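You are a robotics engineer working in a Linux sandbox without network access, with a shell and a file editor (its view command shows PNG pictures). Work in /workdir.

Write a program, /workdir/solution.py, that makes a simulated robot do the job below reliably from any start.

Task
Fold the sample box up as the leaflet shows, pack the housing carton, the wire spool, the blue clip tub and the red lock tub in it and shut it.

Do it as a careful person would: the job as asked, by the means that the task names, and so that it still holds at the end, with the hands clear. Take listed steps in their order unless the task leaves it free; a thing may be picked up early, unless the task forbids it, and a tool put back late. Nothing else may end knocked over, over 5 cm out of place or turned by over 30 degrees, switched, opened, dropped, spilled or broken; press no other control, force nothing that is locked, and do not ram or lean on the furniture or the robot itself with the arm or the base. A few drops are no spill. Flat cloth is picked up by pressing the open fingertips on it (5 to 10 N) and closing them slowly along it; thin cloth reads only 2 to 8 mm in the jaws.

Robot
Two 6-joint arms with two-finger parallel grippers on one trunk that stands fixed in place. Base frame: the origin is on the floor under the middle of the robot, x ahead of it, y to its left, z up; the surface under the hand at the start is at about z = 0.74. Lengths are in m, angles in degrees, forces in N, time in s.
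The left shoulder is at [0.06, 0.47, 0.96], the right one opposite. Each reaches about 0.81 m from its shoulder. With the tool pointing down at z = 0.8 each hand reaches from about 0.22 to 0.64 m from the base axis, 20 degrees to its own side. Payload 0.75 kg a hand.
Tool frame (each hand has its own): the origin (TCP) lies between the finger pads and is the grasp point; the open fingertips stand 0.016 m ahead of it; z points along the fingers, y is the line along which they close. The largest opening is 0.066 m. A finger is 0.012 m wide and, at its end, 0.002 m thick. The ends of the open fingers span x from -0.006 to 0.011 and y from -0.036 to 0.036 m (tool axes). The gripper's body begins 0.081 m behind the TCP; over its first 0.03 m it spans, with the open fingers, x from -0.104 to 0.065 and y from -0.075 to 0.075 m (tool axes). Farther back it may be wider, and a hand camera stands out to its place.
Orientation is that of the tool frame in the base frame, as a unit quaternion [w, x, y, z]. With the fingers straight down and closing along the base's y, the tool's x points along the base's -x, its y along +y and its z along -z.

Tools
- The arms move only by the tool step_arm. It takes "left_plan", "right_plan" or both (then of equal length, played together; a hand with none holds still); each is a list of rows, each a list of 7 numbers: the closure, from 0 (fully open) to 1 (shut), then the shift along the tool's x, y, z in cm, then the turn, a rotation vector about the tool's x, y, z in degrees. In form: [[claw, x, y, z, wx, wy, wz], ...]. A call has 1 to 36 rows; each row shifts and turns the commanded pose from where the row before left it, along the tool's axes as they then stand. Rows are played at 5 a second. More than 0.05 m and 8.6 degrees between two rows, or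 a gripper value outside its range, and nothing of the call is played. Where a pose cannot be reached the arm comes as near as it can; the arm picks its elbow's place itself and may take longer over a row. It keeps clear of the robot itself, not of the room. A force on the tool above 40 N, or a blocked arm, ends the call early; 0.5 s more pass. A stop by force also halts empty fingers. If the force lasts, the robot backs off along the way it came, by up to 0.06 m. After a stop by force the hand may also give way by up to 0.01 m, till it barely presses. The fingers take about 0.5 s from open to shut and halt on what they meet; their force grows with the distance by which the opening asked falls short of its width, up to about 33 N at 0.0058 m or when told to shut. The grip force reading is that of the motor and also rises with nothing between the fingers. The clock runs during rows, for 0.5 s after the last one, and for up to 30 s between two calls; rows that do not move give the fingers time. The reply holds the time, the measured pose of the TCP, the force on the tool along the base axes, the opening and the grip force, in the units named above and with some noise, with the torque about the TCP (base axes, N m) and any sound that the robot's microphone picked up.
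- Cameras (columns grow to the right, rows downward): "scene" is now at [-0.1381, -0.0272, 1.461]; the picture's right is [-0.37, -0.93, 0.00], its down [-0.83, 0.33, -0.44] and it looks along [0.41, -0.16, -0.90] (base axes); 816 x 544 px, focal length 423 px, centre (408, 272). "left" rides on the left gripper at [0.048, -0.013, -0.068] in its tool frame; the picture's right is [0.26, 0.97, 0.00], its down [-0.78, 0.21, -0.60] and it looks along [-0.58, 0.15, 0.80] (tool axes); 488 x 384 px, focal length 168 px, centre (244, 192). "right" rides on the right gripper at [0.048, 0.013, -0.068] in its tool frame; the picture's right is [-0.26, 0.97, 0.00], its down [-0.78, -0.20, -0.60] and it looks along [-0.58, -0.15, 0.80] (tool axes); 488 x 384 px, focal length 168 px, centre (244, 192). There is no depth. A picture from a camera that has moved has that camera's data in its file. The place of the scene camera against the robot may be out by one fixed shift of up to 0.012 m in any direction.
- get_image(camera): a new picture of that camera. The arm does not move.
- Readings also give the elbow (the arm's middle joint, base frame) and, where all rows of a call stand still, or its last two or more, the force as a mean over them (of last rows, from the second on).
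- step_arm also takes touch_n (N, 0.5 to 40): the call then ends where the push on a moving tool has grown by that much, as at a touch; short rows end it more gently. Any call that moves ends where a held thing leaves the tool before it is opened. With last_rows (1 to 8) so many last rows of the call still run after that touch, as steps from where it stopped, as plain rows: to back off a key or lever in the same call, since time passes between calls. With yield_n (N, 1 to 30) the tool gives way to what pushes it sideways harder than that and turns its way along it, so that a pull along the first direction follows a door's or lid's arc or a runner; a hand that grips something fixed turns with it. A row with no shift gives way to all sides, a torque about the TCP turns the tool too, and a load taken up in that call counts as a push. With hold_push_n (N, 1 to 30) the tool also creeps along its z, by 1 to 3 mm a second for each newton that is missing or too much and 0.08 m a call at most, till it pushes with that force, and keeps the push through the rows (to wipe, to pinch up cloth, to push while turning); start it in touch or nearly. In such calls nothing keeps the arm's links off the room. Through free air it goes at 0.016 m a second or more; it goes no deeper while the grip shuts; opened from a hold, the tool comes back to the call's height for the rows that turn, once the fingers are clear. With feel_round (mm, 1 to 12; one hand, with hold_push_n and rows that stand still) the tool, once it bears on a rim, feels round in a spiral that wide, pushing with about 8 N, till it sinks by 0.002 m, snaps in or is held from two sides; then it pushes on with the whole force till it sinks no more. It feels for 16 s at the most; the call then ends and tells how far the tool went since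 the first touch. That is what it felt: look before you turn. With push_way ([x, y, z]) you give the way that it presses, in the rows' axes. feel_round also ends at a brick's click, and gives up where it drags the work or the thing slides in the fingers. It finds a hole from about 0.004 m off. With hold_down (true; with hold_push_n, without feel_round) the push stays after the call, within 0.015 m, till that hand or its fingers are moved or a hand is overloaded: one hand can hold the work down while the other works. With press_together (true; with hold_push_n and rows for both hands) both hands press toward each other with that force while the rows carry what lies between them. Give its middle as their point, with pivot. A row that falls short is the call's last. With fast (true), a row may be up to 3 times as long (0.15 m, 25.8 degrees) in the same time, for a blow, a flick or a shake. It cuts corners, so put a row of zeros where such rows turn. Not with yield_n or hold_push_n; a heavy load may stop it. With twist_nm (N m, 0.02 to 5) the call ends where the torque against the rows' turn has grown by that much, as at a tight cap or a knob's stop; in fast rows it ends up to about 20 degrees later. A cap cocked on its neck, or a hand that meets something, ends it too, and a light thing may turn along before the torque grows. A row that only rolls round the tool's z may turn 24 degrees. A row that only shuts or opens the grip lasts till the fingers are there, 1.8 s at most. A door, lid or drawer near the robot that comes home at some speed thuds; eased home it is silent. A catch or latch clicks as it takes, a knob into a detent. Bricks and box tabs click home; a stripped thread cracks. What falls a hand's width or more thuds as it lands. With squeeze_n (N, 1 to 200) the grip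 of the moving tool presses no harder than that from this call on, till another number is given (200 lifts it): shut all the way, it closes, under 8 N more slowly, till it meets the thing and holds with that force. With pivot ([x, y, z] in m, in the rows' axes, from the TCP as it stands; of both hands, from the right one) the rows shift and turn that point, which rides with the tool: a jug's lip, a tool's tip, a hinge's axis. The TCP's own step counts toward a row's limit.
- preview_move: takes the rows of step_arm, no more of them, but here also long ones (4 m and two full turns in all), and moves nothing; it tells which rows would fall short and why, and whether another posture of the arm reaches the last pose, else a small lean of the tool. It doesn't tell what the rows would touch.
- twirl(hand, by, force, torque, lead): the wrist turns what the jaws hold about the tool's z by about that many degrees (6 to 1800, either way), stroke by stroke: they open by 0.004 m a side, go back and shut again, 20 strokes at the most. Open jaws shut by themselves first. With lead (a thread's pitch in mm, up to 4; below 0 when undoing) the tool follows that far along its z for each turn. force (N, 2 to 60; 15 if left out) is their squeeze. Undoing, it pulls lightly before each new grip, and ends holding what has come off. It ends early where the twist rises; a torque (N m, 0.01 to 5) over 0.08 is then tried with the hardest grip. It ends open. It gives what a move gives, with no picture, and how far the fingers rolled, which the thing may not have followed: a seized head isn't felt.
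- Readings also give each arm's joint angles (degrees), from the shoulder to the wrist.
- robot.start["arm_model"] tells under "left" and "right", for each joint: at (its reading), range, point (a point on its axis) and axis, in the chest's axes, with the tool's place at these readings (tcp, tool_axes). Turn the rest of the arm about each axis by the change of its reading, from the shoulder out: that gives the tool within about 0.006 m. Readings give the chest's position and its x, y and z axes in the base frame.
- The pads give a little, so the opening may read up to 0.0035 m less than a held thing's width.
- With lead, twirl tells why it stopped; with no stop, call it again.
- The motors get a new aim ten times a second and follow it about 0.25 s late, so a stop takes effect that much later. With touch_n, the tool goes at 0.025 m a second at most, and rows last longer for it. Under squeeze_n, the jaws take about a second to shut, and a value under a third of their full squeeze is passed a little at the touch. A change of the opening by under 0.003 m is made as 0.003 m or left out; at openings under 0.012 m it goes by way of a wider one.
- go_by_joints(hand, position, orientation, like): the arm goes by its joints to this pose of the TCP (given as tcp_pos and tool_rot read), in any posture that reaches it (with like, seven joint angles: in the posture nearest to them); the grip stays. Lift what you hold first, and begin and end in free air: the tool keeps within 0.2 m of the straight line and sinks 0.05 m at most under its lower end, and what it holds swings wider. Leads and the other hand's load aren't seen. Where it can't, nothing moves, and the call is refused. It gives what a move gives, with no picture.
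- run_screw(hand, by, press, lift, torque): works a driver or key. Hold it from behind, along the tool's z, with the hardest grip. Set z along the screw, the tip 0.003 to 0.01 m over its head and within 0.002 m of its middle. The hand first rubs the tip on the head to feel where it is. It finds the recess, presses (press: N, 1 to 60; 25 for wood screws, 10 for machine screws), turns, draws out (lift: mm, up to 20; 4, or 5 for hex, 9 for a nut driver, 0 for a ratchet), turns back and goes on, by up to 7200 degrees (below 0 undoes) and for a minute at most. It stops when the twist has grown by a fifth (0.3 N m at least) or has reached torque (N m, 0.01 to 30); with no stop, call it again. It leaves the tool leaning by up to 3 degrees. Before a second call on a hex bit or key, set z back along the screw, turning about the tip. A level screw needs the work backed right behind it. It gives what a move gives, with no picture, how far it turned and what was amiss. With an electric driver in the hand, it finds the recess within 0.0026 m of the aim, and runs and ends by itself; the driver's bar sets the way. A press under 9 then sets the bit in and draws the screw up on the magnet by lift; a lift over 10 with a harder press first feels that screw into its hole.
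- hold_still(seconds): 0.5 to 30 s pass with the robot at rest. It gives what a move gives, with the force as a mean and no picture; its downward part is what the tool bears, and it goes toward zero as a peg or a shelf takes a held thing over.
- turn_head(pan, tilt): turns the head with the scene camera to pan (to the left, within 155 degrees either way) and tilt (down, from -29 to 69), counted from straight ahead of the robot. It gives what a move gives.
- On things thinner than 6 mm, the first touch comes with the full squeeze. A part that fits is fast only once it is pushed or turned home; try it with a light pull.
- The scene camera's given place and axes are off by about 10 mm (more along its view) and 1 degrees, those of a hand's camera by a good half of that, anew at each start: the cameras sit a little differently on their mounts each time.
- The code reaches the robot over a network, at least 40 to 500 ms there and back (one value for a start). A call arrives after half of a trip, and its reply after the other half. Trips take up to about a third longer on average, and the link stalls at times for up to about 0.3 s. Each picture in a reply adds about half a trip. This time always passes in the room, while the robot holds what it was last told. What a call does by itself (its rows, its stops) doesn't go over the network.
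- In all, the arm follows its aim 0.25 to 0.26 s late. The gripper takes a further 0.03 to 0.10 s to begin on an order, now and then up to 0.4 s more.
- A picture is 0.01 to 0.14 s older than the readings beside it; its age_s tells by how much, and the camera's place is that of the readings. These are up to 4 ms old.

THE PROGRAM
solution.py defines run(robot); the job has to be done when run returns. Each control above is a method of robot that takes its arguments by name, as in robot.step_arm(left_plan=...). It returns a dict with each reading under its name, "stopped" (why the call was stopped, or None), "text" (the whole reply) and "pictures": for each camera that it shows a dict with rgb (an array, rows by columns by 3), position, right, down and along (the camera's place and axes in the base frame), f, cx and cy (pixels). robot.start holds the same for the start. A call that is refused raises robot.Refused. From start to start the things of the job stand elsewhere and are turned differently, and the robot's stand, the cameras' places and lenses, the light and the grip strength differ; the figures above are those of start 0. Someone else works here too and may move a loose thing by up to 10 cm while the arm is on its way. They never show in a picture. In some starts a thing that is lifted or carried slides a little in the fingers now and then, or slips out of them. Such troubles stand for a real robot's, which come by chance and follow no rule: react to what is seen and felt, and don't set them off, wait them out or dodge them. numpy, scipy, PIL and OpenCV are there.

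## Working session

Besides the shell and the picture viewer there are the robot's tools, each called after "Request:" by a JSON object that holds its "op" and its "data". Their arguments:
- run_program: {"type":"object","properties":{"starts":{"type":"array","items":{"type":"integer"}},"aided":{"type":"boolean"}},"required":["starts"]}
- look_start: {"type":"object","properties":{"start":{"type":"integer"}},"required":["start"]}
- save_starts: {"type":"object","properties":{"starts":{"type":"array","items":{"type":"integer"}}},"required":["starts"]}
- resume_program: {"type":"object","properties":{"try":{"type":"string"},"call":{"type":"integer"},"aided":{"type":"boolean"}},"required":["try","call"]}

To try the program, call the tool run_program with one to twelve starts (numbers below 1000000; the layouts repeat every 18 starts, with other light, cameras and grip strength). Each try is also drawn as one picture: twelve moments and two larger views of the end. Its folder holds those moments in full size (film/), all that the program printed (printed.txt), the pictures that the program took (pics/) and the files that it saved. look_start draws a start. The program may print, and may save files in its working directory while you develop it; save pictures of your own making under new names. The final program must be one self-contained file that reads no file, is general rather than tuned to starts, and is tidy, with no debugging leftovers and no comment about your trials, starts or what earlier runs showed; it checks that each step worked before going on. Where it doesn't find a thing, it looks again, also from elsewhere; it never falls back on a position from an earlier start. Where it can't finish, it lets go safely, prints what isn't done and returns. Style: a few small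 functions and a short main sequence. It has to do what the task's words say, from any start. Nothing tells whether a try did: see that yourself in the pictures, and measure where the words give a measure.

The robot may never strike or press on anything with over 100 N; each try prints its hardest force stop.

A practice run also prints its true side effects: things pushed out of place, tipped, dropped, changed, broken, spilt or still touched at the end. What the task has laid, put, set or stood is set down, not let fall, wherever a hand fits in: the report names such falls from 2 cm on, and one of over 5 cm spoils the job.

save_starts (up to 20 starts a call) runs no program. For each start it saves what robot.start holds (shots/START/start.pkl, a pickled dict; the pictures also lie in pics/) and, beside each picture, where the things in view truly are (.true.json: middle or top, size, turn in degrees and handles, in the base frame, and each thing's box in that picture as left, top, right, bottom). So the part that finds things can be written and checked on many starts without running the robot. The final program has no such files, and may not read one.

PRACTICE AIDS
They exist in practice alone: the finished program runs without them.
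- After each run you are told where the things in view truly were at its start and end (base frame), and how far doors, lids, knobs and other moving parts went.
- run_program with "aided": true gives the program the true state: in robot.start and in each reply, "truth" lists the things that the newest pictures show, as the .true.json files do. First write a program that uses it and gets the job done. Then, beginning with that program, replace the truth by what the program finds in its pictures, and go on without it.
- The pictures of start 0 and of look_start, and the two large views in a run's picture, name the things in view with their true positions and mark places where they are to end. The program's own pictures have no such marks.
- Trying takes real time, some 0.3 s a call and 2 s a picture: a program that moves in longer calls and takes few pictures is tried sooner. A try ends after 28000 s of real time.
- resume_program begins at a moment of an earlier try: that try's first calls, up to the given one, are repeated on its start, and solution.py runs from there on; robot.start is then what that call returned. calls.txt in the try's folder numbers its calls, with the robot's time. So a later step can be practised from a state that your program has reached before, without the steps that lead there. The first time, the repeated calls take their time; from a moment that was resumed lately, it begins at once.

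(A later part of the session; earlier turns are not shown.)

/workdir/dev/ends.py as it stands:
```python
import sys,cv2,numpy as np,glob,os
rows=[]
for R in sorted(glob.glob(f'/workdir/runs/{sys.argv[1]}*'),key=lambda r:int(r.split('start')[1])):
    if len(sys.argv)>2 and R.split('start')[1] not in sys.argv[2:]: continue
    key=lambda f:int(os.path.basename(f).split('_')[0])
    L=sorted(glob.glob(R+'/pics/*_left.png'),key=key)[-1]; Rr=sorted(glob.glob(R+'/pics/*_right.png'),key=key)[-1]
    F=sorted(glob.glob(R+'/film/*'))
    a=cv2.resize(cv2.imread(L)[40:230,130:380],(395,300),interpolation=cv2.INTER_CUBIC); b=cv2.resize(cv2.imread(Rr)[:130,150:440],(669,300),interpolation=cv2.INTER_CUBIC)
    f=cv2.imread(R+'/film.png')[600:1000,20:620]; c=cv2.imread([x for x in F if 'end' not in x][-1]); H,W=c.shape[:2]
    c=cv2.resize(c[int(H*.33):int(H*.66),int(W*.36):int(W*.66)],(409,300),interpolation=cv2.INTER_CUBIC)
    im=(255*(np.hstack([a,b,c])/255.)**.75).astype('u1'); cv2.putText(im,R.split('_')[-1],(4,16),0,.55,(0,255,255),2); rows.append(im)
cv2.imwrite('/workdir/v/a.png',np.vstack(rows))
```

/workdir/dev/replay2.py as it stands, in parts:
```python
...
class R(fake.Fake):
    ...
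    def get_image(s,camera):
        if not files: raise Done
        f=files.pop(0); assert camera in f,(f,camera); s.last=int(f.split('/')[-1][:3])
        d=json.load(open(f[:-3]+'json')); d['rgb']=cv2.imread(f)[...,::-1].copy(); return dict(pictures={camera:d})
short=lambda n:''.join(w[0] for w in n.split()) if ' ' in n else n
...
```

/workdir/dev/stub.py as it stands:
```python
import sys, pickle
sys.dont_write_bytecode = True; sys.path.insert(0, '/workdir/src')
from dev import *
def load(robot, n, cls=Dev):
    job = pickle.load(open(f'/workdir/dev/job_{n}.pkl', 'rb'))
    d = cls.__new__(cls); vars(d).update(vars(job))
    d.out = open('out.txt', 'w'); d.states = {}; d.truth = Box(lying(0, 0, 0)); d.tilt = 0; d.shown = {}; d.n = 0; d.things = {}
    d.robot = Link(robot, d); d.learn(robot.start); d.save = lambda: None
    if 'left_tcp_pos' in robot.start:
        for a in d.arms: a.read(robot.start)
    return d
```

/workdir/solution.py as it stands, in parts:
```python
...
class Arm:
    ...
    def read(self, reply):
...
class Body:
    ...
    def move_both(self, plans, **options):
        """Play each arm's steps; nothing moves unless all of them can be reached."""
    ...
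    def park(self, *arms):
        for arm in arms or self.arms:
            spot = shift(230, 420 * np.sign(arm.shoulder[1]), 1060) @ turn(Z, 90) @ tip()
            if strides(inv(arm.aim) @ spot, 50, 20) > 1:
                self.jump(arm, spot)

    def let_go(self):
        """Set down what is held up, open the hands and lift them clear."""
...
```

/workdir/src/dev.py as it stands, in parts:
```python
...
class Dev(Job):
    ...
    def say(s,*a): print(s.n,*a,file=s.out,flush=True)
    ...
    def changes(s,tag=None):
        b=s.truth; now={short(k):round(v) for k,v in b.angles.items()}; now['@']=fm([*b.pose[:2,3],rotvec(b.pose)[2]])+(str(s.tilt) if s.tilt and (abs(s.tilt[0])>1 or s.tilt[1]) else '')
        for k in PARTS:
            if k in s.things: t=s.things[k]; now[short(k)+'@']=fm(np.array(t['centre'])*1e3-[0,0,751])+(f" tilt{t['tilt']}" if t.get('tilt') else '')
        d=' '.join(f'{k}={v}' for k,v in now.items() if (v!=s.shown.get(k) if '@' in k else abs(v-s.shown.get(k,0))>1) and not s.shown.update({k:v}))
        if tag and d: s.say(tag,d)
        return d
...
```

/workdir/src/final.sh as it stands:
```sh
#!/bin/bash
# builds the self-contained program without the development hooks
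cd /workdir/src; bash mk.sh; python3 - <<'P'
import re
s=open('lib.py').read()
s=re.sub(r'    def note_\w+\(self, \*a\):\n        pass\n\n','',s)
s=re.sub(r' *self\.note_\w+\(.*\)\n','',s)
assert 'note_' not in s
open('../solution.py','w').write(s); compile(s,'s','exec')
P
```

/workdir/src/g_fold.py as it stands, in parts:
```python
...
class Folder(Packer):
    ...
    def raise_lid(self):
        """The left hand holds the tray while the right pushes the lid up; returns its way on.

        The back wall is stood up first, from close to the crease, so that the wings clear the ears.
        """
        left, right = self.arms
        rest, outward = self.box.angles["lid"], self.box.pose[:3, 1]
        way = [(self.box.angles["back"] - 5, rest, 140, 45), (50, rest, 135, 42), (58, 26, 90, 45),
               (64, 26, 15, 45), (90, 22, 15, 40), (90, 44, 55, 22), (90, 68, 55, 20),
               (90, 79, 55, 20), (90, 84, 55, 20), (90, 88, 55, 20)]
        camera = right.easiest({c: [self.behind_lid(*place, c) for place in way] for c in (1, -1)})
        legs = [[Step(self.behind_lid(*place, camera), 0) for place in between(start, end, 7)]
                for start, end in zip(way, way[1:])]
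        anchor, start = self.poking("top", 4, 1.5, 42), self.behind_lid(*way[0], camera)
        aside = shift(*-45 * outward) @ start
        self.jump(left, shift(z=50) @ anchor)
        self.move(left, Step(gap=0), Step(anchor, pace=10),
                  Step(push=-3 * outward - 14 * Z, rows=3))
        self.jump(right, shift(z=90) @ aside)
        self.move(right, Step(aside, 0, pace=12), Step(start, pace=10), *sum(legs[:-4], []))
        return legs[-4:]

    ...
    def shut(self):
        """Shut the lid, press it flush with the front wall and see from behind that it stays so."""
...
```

```bash
cd /workdir && export OMP_NUM_THREADS=1; python3 - <<'E'
p='src/g_fold.py'; s=open(p).read()
s=s.replace("(64, 26, 15, 45), (90, 22, 15, 40), (90, 44, 55, 22)","(64, 26, 20, 45), (82, 20, 20, 40), (90, 44, 55, 22)")
open(p,'w').write(s)
E
bash src/final.sh && cp solution.py keep/v7.py && diff keep/v6.py keep/v7.py
STOP=1 python3 dev/replay2.py 097_start4710 4710 405 | cut -c1-100; tail -32 runs/097_start4710/calls.txt | tr '\n' ';'
cat > dev/stub_shut.py <<'E'
import sys; sys.dont_write_bytecode = True; sys.path.insert(0, '/workdir/dev')
from stub import *
class D(Dev):
    def move(s, arm, *st, **k):
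        if len(st) > 20:
            Dev.move_both(s, {arm: st[:16]}, **k)
            for i in range(16, len(st), 3):
                Dev.move_both(s, {arm: st[i:i + 3]}, **k)
                s.robot.get_image(camera='scene'); s.changes('seen')
        else: Dev.move_both(s, {arm: st}, **k)
def run(robot):
    d = load(robot, START, D)
    try: d.shut()
    except Trouble as e: d.say('TROUBLE', e)
    d.say({short(k): round(v, 1) for k, v in d.truth.angles.items()})
    d.let_go(); d.park()
E
sed 's/START/2510/' dev/stub_shut.py > solution.py
```

```text
1672c1672
<                (64, 26, 15, 45), (90, 22, 15, 40), (90, 44, 55, 22), (90, 68, 55, 20),
---
>                (64, 26, 20, 45), (82, 20, 20, 40), (90, 44, 55, 22), (90, 68, 55, 20),
409 ['see', 'inspect', 'shut'] True 0.85 [343.8 -30.8 741.4] [ 0.1 -0.  -1.7] {'fs': 86, 'ns': 94, '
end Done()
left [-1.2 -1.1  1.1  5.4 -0.5  4.5] [ 7.2  4.3 -6.9  0.   0.  -0.3]
right [-0.8 -0.4  0.4  1.5  2.7 -1.7] [-4.6 -4.6 14.  -0.4  0.2  0.2]
356 783.8 s step_arm;357 785.7 s step_arm;358 788.5 s step_arm;359 788.6 s get_image;360 791.0 s go_by_joints;361 791.1 s get_image;362 794.4 s go_by_joints;363 794.5 s get_image;364 796.8 s go_by_joints;365 799.8 s step_arm;366 801.9 s go_by_joints;367 809.9 s step_arm;368 814.1 s step_arm;369 816.4 s step_arm;370 818.4 s step_arm;371 822.1 s step_arm;372 824.1 s step_arm;373 826.0 s step_arm;374 827.8 s step_arm;375 833.4 s step_arm;376 835.5 s step_arm;377 837.3 s go_by_joints;378 839.7 s go_by_joints;379 847.7 s step_arm;380 851.1 s step_arm;381 853.2 s go_by_joints;382 855.9 s go_by_joints;383 857.7 s step_arm;384 857.9 s get_image;385 860.5 s step_arm;386 862.5 s step_arm;387 864.6 s go_by_joints;
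```

Request:
{"op": "resume_program", "data": {"try": "090_start2510", "call": 339, "aided": true}}

```text
start 2510: the program ran to its end; ended at 827 s after 39 calls; force stops 0; side effects: none; picture: runs/099_start2510/film.png
truly, at the start (base frame, m): sample box middle [0.437, -0.083, 0.741], turned 156.0 degrees; housing carton middle [0.415, 0.233, 0.751], turned 115.0 degrees; sample box inside top [0.436, -0.085, 0.743], turned 156.0 degrees; wire spool middle [0.502, 0.177, 0.751], turned 65.0 degrees; blue clip tub middle [0.629, 0.251, 0.751], turned 84.0 degrees; red lock tub middle [0.579, 0.124, 0.751], turned -164.0 degrees; sample box right side middle [0.336, -0.039, 0.741], turned to 0.0 degrees (shut 90.0, open 0.0); sample box right back ear middle [0.294, -0.134, 0.741], turned to 0.0 degrees (shut 90.0, open 0.0); sample box right front ear middle [0.38, 0.06, 0.741], turned to -0.0 degrees (shut 90.0, open 0.0); sample box back wall middle [0.394, -0.179, 0.741], turned to -0.0 degrees (shut 90.0, open 0.0); sample box right lid wing middle [0.261, -0.233, 0.741], turned to 0.0 degrees (shut 90.0, open 0.0); sample box front wall middle [0.479, 0.013, 0.741], turned to -0.0 degrees (shut 90.0, open 0.0); sample box lid middle [0.354, -0.271, 0.741], turned to 0.0 degrees (shut 90.0, open 0.0); sample box wall top middle [0.49, 0.038, 0.741], turned to -0.0 degrees (shut 90.0, open 0.0); sample box inner wall middle [0.501, 0.062, 0.741], turned to 0.0 degrees (shut 90.0, open 0.0); sample box left side middle [0.538, -0.128, 0.741], turned to 0.0 degrees (shut 90.0, open 0.0)
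truly, at the end (base frame, m): sample box middle [0.35, -0.025, 0.741], turned 176.0 degrees; housing carton middle [0.378, -0.062, 0.754], turned 87.0 degrees; sample box inside top [0.349, -0.027, 0.743], turned 176.0 degrees; wire spool middle [0.314, -0.058, 0.754], turned 6.0 degrees; blue clip tub middle [0.383, 0.001, 0.754], turned 11.0 degrees; red lock tub middle [0.318, 0.007, 0.754], turned 177.0 degrees; black test lead middle [0.398, 0.379, 0.743]; red test lead middle [0.398, 0.477, 0.743]; orange t-shirt middle [0.461, -0.599, 0.77], its own corners (two of the hem, then the upper outer ends) [[0.407, -0.617, 0.741], [0.419, -0.554, 0.741], [0.448, -0.503, 0.741], [0.507, -0.621, 0.745]], the middle of its top edge [0.45, -0.546, 0.771], 21% lying open; black lead plug middle [0.517, 0.402, 0.746], turned -90.0 degrees; red lead plug middle [0.517, 0.454, 0.746], turned -90.0 degrees; black lead plug middle [0.517, 0.356, 0.746], turned -90.0 degrees; red lead plug middle [0.517, 0.5, 0.746], turned -90.0 degrees; sample box right back ear middle [0.284, -0.099, 0.765], turned to 89.4 degrees (shut 90.0, open 0.0); green lead plug middle [0.517, 0.552, 0.746], turned -90.0 degrees
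truly, parts that move: sample box right side turns from 90 (shut) to 0 (open) degrees: 0 at the start, 0 to 146.8 on the way, 89.2 at the end; sample box right back ear turns from 90 (shut) to 0 (open) degrees: 0 at the start, -24.3 to 156.9 on the way, 89.4 at the end; sample box right front ear turns from 90 (shut) to 0 (open) degrees: -0 at the start, -23.9 to 144.4 on the way, 89.6 at the end; sample box back wall turns from 90 (shut) to 0 (open) degrees: -0 at the start, -3.8 to 90.5 on the way, 87.3 at the end; sample box right lid wing turns from 90 (shut) to 0 (open) degrees: 0 at the start, 0 to 147.7 on the way, 87.6 at the end; sample box front wall turns from 90 (shut) to 0 (open) degrees: -0 at the start, -3.7 to 90.9 on the way, 89.4 at the end; sample box lid turns from 90 (shut) to 0 (open) degrees: 0 at the start, -3.6 to 92.7 on the way, 92.7 at the end; sample box wall top turns from 90 (shut) to 0 (open) degrees: -0 at the start, -0.3 to 97.5 on the way, 88.9 at the end
```

```bash
cd /workdir && cp keep/v7.py solution.py && md5sum solution.py keep/v6.py keep/v7.py && diff keep/v6.py keep/v7.py; wc solution.py; tail -40 runs/099_start2510/out.txt 2>/dev/null; ls runs/099_start2510
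```

```text
24e3bb687e71c1bc5afcc167fc2cd9d8  solution.py
54f296caa24bb5d31fa7d5c2626a6722  keep/v6.py
24e3bb687e71c1bc5afcc167fc2cd9d8  keep/v7.py
1672c1672
<                (64, 26, 15, 45), (90, 22, 15, 40), (90, 44, 55, 22), (90, 68, 55, 20),
---
>                (64, 26, 20, 45), (82, 20, 20, 40), (90, 44, 55, 22), (90, 68, 55, 20),
 1830 10174 85580 solution.py
1 jump l fs=89 ns=89 ffe=90 fbe=90 nfe=90 nbe=89 front=89 top=89 inner=90 back=9 @=349,-28,-4 hc@=377,-64,3 ws@=314,-60,3 bct@=382,-2,3 rlt@=318,4,3
2 fit l s0.87 -1.6,0.3,0.2 0.0,-0.0,0.4 ns=94/89 back=13/9 lid=7/0 flap=69/0 fw=88/0 nw=88/0
4 raise_li l -5,80,47 e -3,2,-2 g0/26 F17 
5 jump r lid=14 flap=69 fw=89 rlt@=317,4,3
6 raise_li r -2,-119,130 e -1,-2,1 g0/26 F12 back=45 lid=43 nw=88 @=349,-29,-4 ws@=314,-61,3
7 raise_li r 0,-111,102 e 1,-1,1 g0/26 F10 back=48
9 raise_li r 1,-107,72 e 2,-2,-1 g0/26 F13 back=54
11 raise_li r 1,-99,67 e 2,-1,2 g0/25 F8 back=63 lid=38
13 raise_li r 2,-91,67 e 3,-1,1 g0/26 F9 back=70
15 raise_li r 1,-84,73 e 2,-3,1 g0/26 F8 back=75 lid=36
17 raise_li r -0,-65,84 e 1,-0,1 g0/26 F14 back=85
19 raise_li r -1,-46,88 e 0,-2,-0 g0/26 F16 back=90 lid=41
21 push_lid l -3,112,75 e -0,-0,1 g0/25 F14 @=349,-28,-4 ws@=314,-60,3 bct@=382,-1,3 rlt@=317,5,3
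22 push_lid r -1,-34,73 e 0,0,3 g0/26 F14 lid=61 @=349,-25,-4 hc@=377,-61,3 ws@=314,-58,3 bct@=382,1,3 rlt@=318,7,3
23 push_lid l -1,60,85 e 1,2,-1 g0/25 F13 lid=63 flap=107 hc@=377,-62,3 bct@=383,1,3
24 push_lid r -1,-30,63 e 0,1,3 g0/26 F11 lid=73
24 push_lid l -1,66,58 e 0,2,-2 g0/25 F5 
25 push_lid r -2,-31,54 e 0,-1,-1 g0/26 F8 back=87 lid=86 flap=91 @=350,-25,-4 hc@=378,-62,3
25 push_lid l -4,71,54 e -1,0,-1 g0/25 F3 
26 push_lid l -5,116,63 e -2,2,0 g0/26 F14 
27 push_lid r -4,-30,66 e -2,-1,-1 g0/26 F9 lid=89
28 unpin r -4,-30,167 e -2,-0,0 g0/26 F8 
32 shut l -3,68,116 e 0,1,-3 g60/0 F7 lid=93 flap=87
35 shut r 51,-131,160 e 3,2,10 g66/0 F4 
36 fit r s0.73 -4.0,-2.1,-0.7 -0.0,-0.1,0.0 ns=93/89
36 {'fs': 89.2, 'ns': 89.2, 'ffe': 89.6, 'fbe': 89.4, 'nfe': 89.6, 'nbe': 89.4, 'front': 89.4, 'top': 88.9, 'inner': 90.3, 'back': 87.3, 'lid': 92.7, 'flap': 86.9, 'fw': 88.6, 'nw': 87.6}
36 LET GO
37 release r 36,-180,184 e 0,-0,-0 g60/0 F13 
38 let_go r 36,-179,277 e -0,1,3 g60/0 F9 
calls.txt
d
film
film.png
out.txt
pics
printed.txt
solution.py
```

Request:
{"op": "run_program", "data": {"starts": [4817,4912,5006,5106,5212,5318]}}

```text
start 4817: the program ran to its end; ended at 857 s after 402 calls; force stops 0; side effects: none; picture: runs/100_start4817/film.png
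truly, at the start (base frame, m): sample box middle [0.38, -0.274, 0.741], turned 149.0 degrees; housing carton middle [0.543, 0.16, 0.751], turned 7.0 degrees; sample box inside top [0.379, -0.275, 0.743], turned 149.0 degrees; wire spool middle [0.308, 0.141, 0.751], turned -15.0 degrees; blue clip tub middle [0.362, 0.001, 0.751], turned 57.0 degrees; red lock tub middle [0.276, -0.046, 0.751], turned -47.0 degrees; sample box left side middle [0.475, -0.33, 0.741], turned to 0.0 degrees (shut 90.0, open 0.0); sample box left back ear middle [0.421, -0.42, 0.741], turned to 0.0 degrees (shut 90.0, open 0.0); sample box back wall middle [0.327, -0.364, 0.741], turned to -0.0 degrees (shut 90.0, open 0.0); sample box left front ear middle [0.53, -0.237, 0.741], turned to -0.0 degrees (shut 90.0, open 0.0); leaflet middle [0.693, -0.257, 0.873], turned -94.0 degrees; sample box front wall middle [0.434, -0.183, 0.741], turned to -0.0 degrees (shut 90.0, open 0.0); sample box left lid wing middle [0.36, -0.504, 0.741], turned to 0.0 degrees (shut 90.0, open 0.0); sample box wall top middle [0.447, -0.16, 0.741], turned to -0.0 degrees (shut 90.0, open 0.0); sample box lid middle [0.276, -0.45, 0.741], turned to 0.0 degrees (shut 90.0, open 0.0); sample box right side middle [0.285, -0.217, 0.741], turned to 0.0 degrees (shut 90.0, open 0.0)
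truly, at the end (base frame, m): sample box middle [0.337, -0.017, 0.741], turned 180.0 degrees; housing carton middle [0.367, -0.055, 0.754], turned -90.0 degrees; sample box inside top [0.337, -0.018, 0.743], turned 180.0 degrees; wire spool middle [0.298, -0.053, 0.754], turned -54.0 degrees; blue clip tub middle [0.365, 0.009, 0.754], turned 24.0 degrees; red lock tub middle [0.3, 0.01, 0.754], turned -52.0 degrees; red test lead middle [0.298, 0.377, 0.743]; black test lead middle [0.298, 0.279, 0.743]; red lead plug middle [0.417, 0.4, 0.746], turned -90.0 degrees; green lead plug middle [0.417, 0.452, 0.746], turned -90.0 degrees; red lead plug middle [0.417, 0.354, 0.746], turned -90.0 degrees; black lead plug middle [0.417, 0.302, 0.746], turned -90.0 degrees; black lead plug middle [0.417, 0.256, 0.746], turned -90.0 degrees; orange t-shirt middle [0.361, -0.699, 0.77], its own corners (two of the hem, then the upper outer ends) [[0.307, -0.717, 0.741], [0.319, -0.654, 0.741], [0.348, -0.603, 0.741], [0.407, -0.721, 0.745]], the middle of its top edge [0.35, -0.646, 0.771], 21% lying open; sample box right back ear middle [0.277, -0.094, 0.765], turned to 91.9 degrees (shut 90.0, open 0.0); sample box back wall middle [0.337, -0.098, 0.765], turned to 89.2 degrees (shut 90.0, open 0.0)
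truly, parts that move: sample box left side turns from 90 (shut) to 0 (open) degrees: 0 at the start, 0 to 141.8 on the way, 89.6 at the end; sample box left back ear turns from 90 (shut) to 0 (open) degrees: 0 at the start, -11.8 to 154.3 on the way, 91.9 at the end; sample box back wall turns from 90 (shut) to 0 (open) degrees: -0 at the start, -2.3 to 90.6 on the way, 89.2 at the end; sample box left front ear turns from 90 (shut) to 0 (open) degrees: -0 at the start, -11.5 to 143.1 on the way, 89.6 at the end; sample box front wall turns from 90 (shut) to 0 (open) degrees: -0 at the start, -1.3 to 91 on the way, 89.4 at the end; sample box left lid wing turns from 90 (shut) to 0 (open) degrees: 0 at the start, 0 to 145.4 on the way, 87.8 at the end; sample box wall top turns from 90 (shut) to 0 (open) degrees: -0 at the start, -0.3 to 97.6 on the way, 89.3 at the end; sample box lid turns from 90 (shut) to 0 (open) degrees: 0 at the start, -11.4 to 93.2 on the way, 93.2 at the end
Trouble: the hand missed the housing carton
The box is folded, packed and shut.

start 4912: the program ran to its end; ended at 887 s after 401 calls; force stops 0; side effects: none; picture: runs/100_start4912/film.png
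truly, at the start (base frame, m): sample box middle [0.439, -0.238, 0.741], turned -179.0 degrees; housing carton middle [0.324, 0.112, 0.751], turned 1.0 degrees; sample box inside top [0.439, -0.24, 0.743], turned -179.0 degrees; wire spool middle [0.447, 0.015, 0.751], turned 144.0 degrees; blue clip tub middle [0.585, -0.027, 0.751], turned 80.0 degrees; red lock tub middle [0.618, 0.085, 0.751], turned 84.0 degrees; sample box back wall middle [0.441, -0.343, 0.741], turned to -0.0 degrees (shut 90.0, open 0.0); sample box right side middle [0.329, -0.24, 0.741], turned to 0.0 degrees (shut 90.0, open 0.0); sample box right back ear middle [0.331, -0.345, 0.741], turned to 0.0 degrees (shut 90.0, open 0.0); sample box left side middle [0.549, -0.236, 0.741], turned to 0.0 degrees (shut 90.0, open 0.0); sample box front wall middle [0.437, -0.133, 0.741], turned to -0.0 degrees (shut 90.0, open 0.0); sample box left back ear middle [0.551, -0.341, 0.741], turned to 0.0 degrees (shut 90.0, open 0.0); sample box wall top middle [0.437, -0.106, 0.741], turned to -0.0 degrees (shut 90.0, open 0.0); sample box right front ear middle [0.327, -0.133, 0.741], turned to -0.0 degrees (shut 90.0, open 0.0); sample box lid middle [0.443, -0.443, 0.741], turned to 0.0 degrees (shut 90.0, open 0.0); sample box left front ear middle [0.547, -0.129, 0.741], turned to -0.0 degrees (shut 90.0, open 0.0)
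truly, at the end (base frame, m): sample box middle [0.328, -0.023, 0.741], turned 177.0 degrees; housing carton middle [0.356, -0.059, 0.754], turned -94.0 degrees; sample box inside top [0.328, -0.025, 0.743], turned 177.0 degrees; wire spool middle [0.292, -0.058, 0.754], turned 101.0 degrees; blue clip tub middle [0.36, 0.006, 0.754], turned 126.0 degrees; red lock tub middle [0.296, 0.01, 0.754], turned 25.0 degrees; red test lead middle [0.398, 0.327, 0.743]; black test lead middle [0.398, 0.229, 0.743]; green lead plug middle [0.517, 0.402, 0.746], turned -90.0 degrees; red lead plug middle [0.517, 0.35, 0.746], turned -90.0 degrees; sample box right back ear middle [0.264, -0.099, 0.765], turned to 89.5 degrees (shut 90.0, open 0.0); red lead plug middle [0.517, 0.304, 0.746], turned -90.0 degrees; sample box back wall middle [0.324, -0.106, 0.765], turned to 87.4 degrees (shut 90.0, open 0.0)
truly, parts that move: sample box back wall turns from 90 (shut) to 0 (open) degrees: -0 at the start, -3.8 to 90.6 on the way, 87.4 at the end; sample box right side turns from 90 (shut) to 0 (open) degrees: 0 at the start, 0 to 145.7 on the way, 89.6 at the end; sample box right back ear turns from 90 (shut) to 0 (open) degrees: 0 at the start, -21.5 to 157.8 on the way, 89.5 at the end; sample box left side turns from 90 (shut) to 0 (open) degrees: 0 at the start, 0 to 142.3 on the way, 89.6 at the end; sample box front wall turns from 90 (shut) to 0 (open) degrees: -0 at the start, -2.5 to 90.9 on the way, 89.4 at the end; sample box left back ear turns from 90 (shut) to 0 (open) degrees: 0 at the start, -13 to 154.2 on the way, 89.5 at the end; sample box wall top turns from 90 (shut) to 0 (open) degrees: -0 at the start, -0.3 to 97.6 on the way, 88.9 at the end; sample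 box right front ear turns from 90 (shut) to 0 (open) degrees: -0 at the start, -21.2 to 146.2 on the way, 89.6 at the end
The box is folded, packed and shut.

start 5006: the program ran to its end; ended at 1025 s after 413 calls; force stops 0; side effects: none; picture: runs/100_start5006/film.png
truly, at the start (base frame, m): sample box middle [0.5, -0.327, 0.741], turned 139.0 degrees; housing carton middle [0.476, 0.084, 0.751], turned -108.0 degrees; sample box inside top [0.499, -0.328, 0.743], turned 139.0 degrees; wire spool middle [0.47, -0.047, 0.751], turned 18.0 degrees; blue clip tub middle [0.369, 0.044, 0.751], turned -155.0 degrees; red lock tub middle [0.601, -0.091, 0.751], turned 124.0 degrees; sample box back wall middle [0.431, -0.406, 0.741], turned to -0.0 degrees (shut 90.0, open 0.0); sample box right back ear middle [0.348, -0.334, 0.741], turned to 0.0 degrees (shut 90.0, open 0.0); sample box right side middle [0.417, -0.255, 0.741], turned to 0.0 degrees (shut 90.0, open 0.0); sample box left back ear middle [0.515, -0.478, 0.741], turned to 0.0 degrees (shut 90.0, open 0.0); sample box left side middle [0.583, -0.399, 0.741], turned to 0.0 degrees (shut 90.0, open 0.0); sample box lid middle [0.366, -0.482, 0.741], turned to -0.0 degrees (shut 90.0, open 0.0); sample box front wall middle [0.569, -0.247, 0.741], turned to -0.0 degrees (shut 90.0, open 0.0); sample box right lid wing middle [0.288, -0.419, 0.741], turned to 0.0 degrees (shut 90.0, open 0.0); sample box right front ear middle [0.487, -0.174, 0.741], turned to -0.0 degrees (shut 90.0, open 0.0); black test lead middle [0.448, 0.229, 0.743]
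truly, at the end (base frame, m): sample box middle [0.381, -0.008, 0.741], turned 179.0 degrees; housing carton middle [0.411, -0.044, 0.754], turned -90.0 degrees; sample box inside top [0.381, -0.01, 0.743], turned 179.0 degrees; wire spool middle [0.345, -0.043, 0.754], turned -22.0 degrees; blue clip tub middle [0.411, 0.02, 0.754], turned 171.0 degrees; red lock tub middle [0.347, 0.021, 0.754], turned 178.0 degrees; red test lead middle [0.448, 0.327, 0.743]; black test lead middle [0.448, 0.229, 0.743]
truly, parts that move: sample box back wall turns from 90 (shut) to 0 (open) degrees: -0 at the start, -4 to 90.6 on the way, 87.3 at the end; sample box right back ear turns from 90 (shut) to 0 (open) degrees: 0 at the start, -22.1 to 157.9 on the way, 89.4 at the end; sample box right side turns from 90 (shut) to 0 (open) degrees: 0 at the start, 0 to 145.9 on the way, 89.4 at the end; sample box left back ear turns from 90 (shut) to 0 (open) degrees: 0 at the start, -11.5 to 153.8 on the way, 89.4 at the end; sample box left side turns from 90 (shut) to 0 (open) degrees: 0 at the start, 0 to 141.7 on the way, 89.4 at the end; sample box lid turns from 90 (shut) to 0 (open) degrees: -0 at the start, -7.2 to 93.5 on the way, 93.5 at the end; sample box front wall turns from 90 (shut) to 0 (open) degrees: -0 at the start, -3.4 to 90.8 on the way, 89.4 at the end; sample box right lid wing turns from 90 (shut) to 0 (open) degrees: 0 at the start, -0.6 to 149.2 on the way, 88.3 at the end
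Trouble: the hand missed the blue clip tub
The box is folded, packed and shut.

start 5106: the program ran to its end; ended at 882 s after 395 calls; force stops 0; side effects: none; picture: runs/100_start5106/film.png
truly, at the start (base frame, m): sample box middle [0.366, -0.006, 0.741], turned -179.0 degrees; housing carton middle [0.53, 0.3, 0.751], turned 135.0 degrees; sample box inside top [0.366, -0.008, 0.743], turned -179.0 degrees; wire spool middle [0.487, 0.207, 0.751], turned -156.0 degrees; blue clip tub middle [0.384, 0.23, 0.751], turned -55.0 degrees; red lock tub middle [0.291, 0.22, 0.751], turned -56.0 degrees; sample box right side middle [0.256, -0.009, 0.741], turned to 0.0 degrees (shut 90.0, open 0.0); sample box right back ear middle [0.259, -0.113, 0.741], turned to 0.0 degrees (shut 90.0, open 0.0); sample box back wall middle [0.368, -0.111, 0.741], turned to -0.0 degrees (shut 90.0, open 0.0); black lead plug middle [0.417, 0.406, 0.746], turned -90.0 degrees; sample box right front ear middle [0.253, 0.099, 0.741], turned to -0.0 degrees (shut 90.0, open 0.0); sample box front wall middle [0.363, 0.099, 0.741], turned to -0.0 degrees (shut 90.0, open 0.0); black lead plug middle [0.417, 0.452, 0.746], turned -90.0 degrees; sample box wall top middle [0.363, 0.126, 0.741], turned to -0.0 degrees (shut 90.0, open 0.0); black test lead middle [0.298, 0.429, 0.743]; sample box left side middle [0.476, -0.003, 0.741], turned to 0.0 degrees (shut 90.0, open 0.0)
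truly, at the end (base frame, m): sample box middle [0.344, -0.021, 0.741], turned 178.0 degrees; housing carton middle [0.373, -0.057, 0.754], turned 87.0 degrees; sample box inside top [0.344, -0.023, 0.743], turned 178.0 degrees; wire spool middle [0.31, -0.052, 0.754], turned 144.0 degrees; blue clip tub middle [0.378, 0.006, 0.754], turned -110.0 degrees; red lock tub middle [0.315, 0.01, 0.754], turned -101.0 degrees; black test lead middle [0.298, 0.429, 0.743]; orange t-shirt middle [0.361, -0.549, 0.77], its own corners (two of the hem, then the upper outer ends) [[0.307, -0.567, 0.741], [0.319, -0.504, 0.741], [0.348, -0.452, 0.741], [0.407, -0.571, 0.745]], the middle of its top edge [0.35, -0.496, 0.771], 21% lying open; red test lead middle [0.298, 0.527, 0.743]; black lead plug middle [0.417, 0.406, 0.746], turned -90.0 degrees; black lead plug middle [0.417, 0.452, 0.746], turned -90.0 degrees; red lead plug middle [0.417, 0.504, 0.746], turned -90.0 degrees; red lead plug middle [0.417, 0.55, 0.746], turned -90.0 degrees; green lead plug middle [0.417, 0.602, 0.746], turned -90.0 degrees; sample box right back ear middle [0.281, -0.097, 0.765], turned to 89.4 degrees (shut 90.0, open 0.0)
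truly, parts that move: sample box right side turns from 90 (shut) to 0 (open) degrees: 0 at the start, 0 to 146.9 on the way, 89.6 at the end; sample box right back ear turns from 90 (shut) to 0 (open) degrees: 0 at the start, -24.5 to 156.8 on the way, 89.4 at the end; sample box back wall turns from 90 (shut) to 0 (open) degrees: -0 at the start, -1.9 to 90.6 on the way, 87.4 at the end; sample box right front ear turns from 90 (shut) to 0 (open) degrees: -0 at the start, -24.1 to 145.6 on the way, 89.6 at the end; sample box front wall turns from 90 (shut) to 0 (open) degrees: -0 at the start, -4.1 to 91 on the way, 89.4 at the end; sample box wall top turns from 90 (shut) to 0 (open) degrees: -0 at the start, -0.3 to 97.4 on the way, 88.7 at the end; sample box left side turns from 90 (shut) to 0 (open) degrees: 0 at the start, 0 to 141.1 on the way, 89.6 at the end; sample box inner wall turns from 90 (shut) to 0 (open) degrees: 0 at the start, 0 to 109.9 on the way, 90.5 at the end
The box is folded, packed and shut.

start 5212: the program ran to its end; ended at 855 s after 390 calls; force stops 0; side effects: none; picture: runs/100_start5212/film.png
truly, at the start (base frame, m): sample box middle [0.303, -0.068, 0.741], turned -159.0 degrees; housing carton middle [0.568, 0.179, 0.751], turned 14.0 degrees; sample box inside top [0.303, -0.07, 0.743], turned -159.0 degrees; wire spool middle [0.273, 0.174, 0.751], turned 24.0 degrees; blue clip tub middle [0.471, 0.086, 0.751], turned -83.0 degrees; red lock tub middle [0.412, 0.159, 0.751], turned 79.0 degrees; sample box left back ear middle [0.443, -0.125, 0.741], turned to 0.0 degrees (shut 90.0, open 0.0); sample box back wall middle [0.341, -0.166, 0.741], turned to -0.0 degrees (shut 90.0,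 open 0.0); sample box left side middle [0.405, -0.028, 0.741], turned to 0.0 degrees (shut 90.0, open 0.0); sample box left lid wing middle [0.472, -0.225, 0.741], turned to 0.0 degrees (shut 90.0, open 0.0); sample box lid middle [0.377, -0.259, 0.741], turned to 0.0 degrees (shut 90.0, open 0.0); leaflet middle [0.605, -0.282, 0.873], turned -96.0 degrees; sample box right back ear middle [0.238, -0.205, 0.741], turned to 0.0 degrees (shut 90.0, open 0.0); sample box left front ear middle [0.366, 0.072, 0.741], turned to -0.0 degrees (shut 90.0, open 0.0); sample box right side middle [0.2, -0.108, 0.741], turned to 0.0 degrees (shut 90.0, open 0.0); sample box front wall middle [0.264, 0.03, 0.741], turned to -0.0 degrees (shut 90.0, open 0.0)
truly, at the end (base frame, m): sample box middle [0.341, -0.018, 0.741], turned 180.0 degrees; housing carton middle [0.37, -0.054, 0.754], turned -91.0 degrees; sample box inside top [0.341, -0.02, 0.743], turned 180.0 degrees; wire spool middle [0.306, -0.053, 0.754], turned 9.0 degrees; blue clip tub middle [0.37, 0.011, 0.754], turned -150.0 degrees; red lock tub middle [0.306, 0.009, 0.754], turned 32.0 degrees; red test lead middle [0.298, 0.427, 0.743]; black test lead middle [0.298, 0.329, 0.743]; red lead plug middle [0.417, 0.404, 0.746], turned -90.0 degrees; red lead plug middle [0.417, 0.45, 0.746], turned -90.0 degrees; black lead plug middle [0.417, 0.352, 0.746], turned -90.0 degrees; green lead plug middle [0.417, 0.502, 0.746], turned -90.0 degrees; black lead plug middle [0.417, 0.306, 0.746], turned -90.0 degrees; orange t-shirt middle [0.361, -0.649, 0.77], its own corners (two of the hem, then the upper outer ends) [[0.307, -0.667, 0.741], [0.319, -0.604, 0.741], [0.348, -0.553, 0.741], [0.407, -0.671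, 0.745]], the middle of its top edge [0.35, -0.596, 0.771], 21% lying open; sample box right back ear middle [0.28, -0.096, 0.765], turned to 89.4 degrees (shut 90.0, open 0.0)
truly, parts that move: sample box left back ear turns from 90 (shut) to 0 (open) degrees: 0 at the start, -11 to 155.2 on the way, 89.4 at the end; sample box back wall turns from 90 (shut) to 0 (open) degrees: -0 at the start, -1.7 to 90.6 on the way, 87.3 at the end; sample box left side turns from 90 (shut) to 0 (open) degrees: 0 at the start, 0 to 141.4 on the way, 89.3 at the end; sample box left lid wing turns from 90 (shut) to 0 (open) degrees: 0 at the start, -0.3 to 145.8 on the way, 87.6 at the end; sample box lid turns from 90 (shut) to 0 (open) degrees: 0 at the start, -9.5 to 92.7 on the way, 92.7 at the end; sample box right back ear turns from 90 (shut) to 0 (open) degrees: 0 at the start, -21.9 to 157 on the way, 89.4 at the end; sample box left front ear turns from 90 (shut) to 0 (open) degrees: -0 at the start, -10.8 to 143.2 on the way, 89.6 at the end; sample box right side turns from 90 (shut) to 0 (open) degrees: 0 at the start, 0 to 145.9 on the way, 89.3 at the end
The box is folded, packed and shut.

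start 5318: the program ran to its end; ended at 850 s after 363 calls; force stops 0; side effects: none; picture: runs/100_start5318/film.png
truly, at the start (base frame, m): sample box middle [0.437, -0.083, 0.741], turned 156.0 degrees; housing carton middle [0.415, 0.233, 0.751], turned 115.0 degrees; sample box inside top [0.436, -0.085, 0.743], turned 156.0 degrees; wire spool middle [0.502, 0.177, 0.751], turned 65.0 degrees; blue clip tub middle [0.629, 0.251, 0.751], turned 84.0 degrees; red lock tub middle [0.579, 0.124, 0.751], turned -164.0 degrees; sample box right back ear middle [0.294, -0.134, 0.741], turned to 0.0 degrees (shut 90.0, open 0.0); sample box right side middle [0.336, -0.039, 0.741], turned to 0.0 degrees (shut 90.0, open 0.0); sample box back wall middle [0.394, -0.179, 0.741], turned to -0.0 degrees (shut 90.0, open 0.0); sample box right lid wing middle [0.261, -0.233, 0.741], turned to 0.0 degrees (shut 90.0, open 0.0); sample box lid middle [0.354, -0.271, 0.741], turned to 0.0 degrees (shut 90.0, open 0.0); sample box right front ear middle [0.38, 0.06, 0.741], turned to -0.0 degrees (shut 90.0, open 0.0); sample box front wall middle [0.479, 0.013, 0.741], turned to -0.0 degrees (shut 90.0, open 0.0); sample box left back ear middle [0.495, -0.223, 0.741], turned to 0.0 degrees (shut 90.0, open 0.0); sample box left side middle [0.538, -0.128, 0.741], turned to 0.0 degrees (shut 90.0, open 0.0); sample box wall top middle [0.49, 0.038, 0.741], turned to -0.0 degrees (shut 90.0, open 0.0)
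truly, at the end (base frame, m): sample box middle [0.344, -0.028, 0.741], turned 176.0 degrees; housing carton middle [0.373, -0.062, 0.754], turned 87.0 degrees; sample box inside top [0.344, -0.03, 0.743], turned 176.0 degrees; wire spool middle [0.31, -0.06, 0.754], turned 6.0 degrees; blue clip tub middle [0.377, 0.002, 0.754], turned 13.0 degrees; red lock tub middle [0.314, 0.003, 0.754], turned 158.0 degrees; black test lead middle [0.398, 0.379, 0.743]; red test lead middle [0.398, 0.477, 0.743]; orange t-shirt middle [0.461, -0.599, 0.77], its own corners (two of the hem, then the upper outer ends) [[0.407, -0.617, 0.741], [0.419, -0.554, 0.741], [0.448, -0.503, 0.741], [0.507, -0.621, 0.745]], the middle of its top edge [0.45, -0.546, 0.771], 21% lying open; black lead plug middle [0.517, 0.402, 0.746], turned -90.0 degrees; red lead plug middle [0.517, 0.454, 0.746], turned -90.0 degrees; black lead plug middle [0.517, 0.356, 0.746], turned -90.0 degrees; red lead plug middle [0.517, 0.5, 0.746], turned -90.0 degrees; sample box right back ear middle [0.279, -0.102, 0.765], turned to 89.5 degrees (shut 90.0, open 0.0); green lead plug middle [0.517, 0.552, 0.746], turned -90.0 degrees
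truly, parts that move: sample box right back ear turns from 90 (shut) to 0 (open) degrees: 0 at the start, -21.6 to 157.6 on the way, 89.5 at the end; sample box right side turns from 90 (shut) to 0 (open) degrees: 0 at the start, 0 to 145.8 on the way, 89.7 at the end; sample box back wall turns from 90 (shut) to 0 (open) degrees: -0 at the start, -2.6 to 90.6 on the way, 87.5 at the end; sample box right lid wing turns from 90 (shut) to 0 (open) degrees: 0 at the start, 0 to 150.3 on the way, 88.8 at the end; sample box lid turns from 90 (shut) to 0 (open) degrees: 0 at the start, -3.3 to 95 on the way, 95 at the end; sample box right front ear turns from 90 (shut) to 0 (open) degrees: -0 at the start, -21.2 to 145.7 on the way, 89.6 at the end; sample box front wall turns from 90 (shut) to 0 (open) degrees: -0 at the start, -3.7 to 91 on the way, 89.4 at the end; sample box left back ear turns from 90 (shut) to 0 (open) degrees: 0 at the start, -13 to 154.2 on the way, 89.5 at the end
The box is folded, packed and shut.
```

```bash
cd /workdir && python3 dev/ends.py 100 && for d in runs/100_start*; do echo $d; cat $d/printed.txt | tail -5; done
```

```text
runs/100_start4817
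Trouble: the hand missed the housing carton
The box is folded, packed and shut.
runs/100_start4912
The box is folded, packed and shut.
runs/100_start5006
Trouble: the hand missed the blue clip tub
The box is folded, packed and shut.
runs/100_start5106
The box is folded, packed and shut.
runs/100_start5212
The box is folded, packed and shut.
runs/100_start5318
The box is folded, packed and shut.
```

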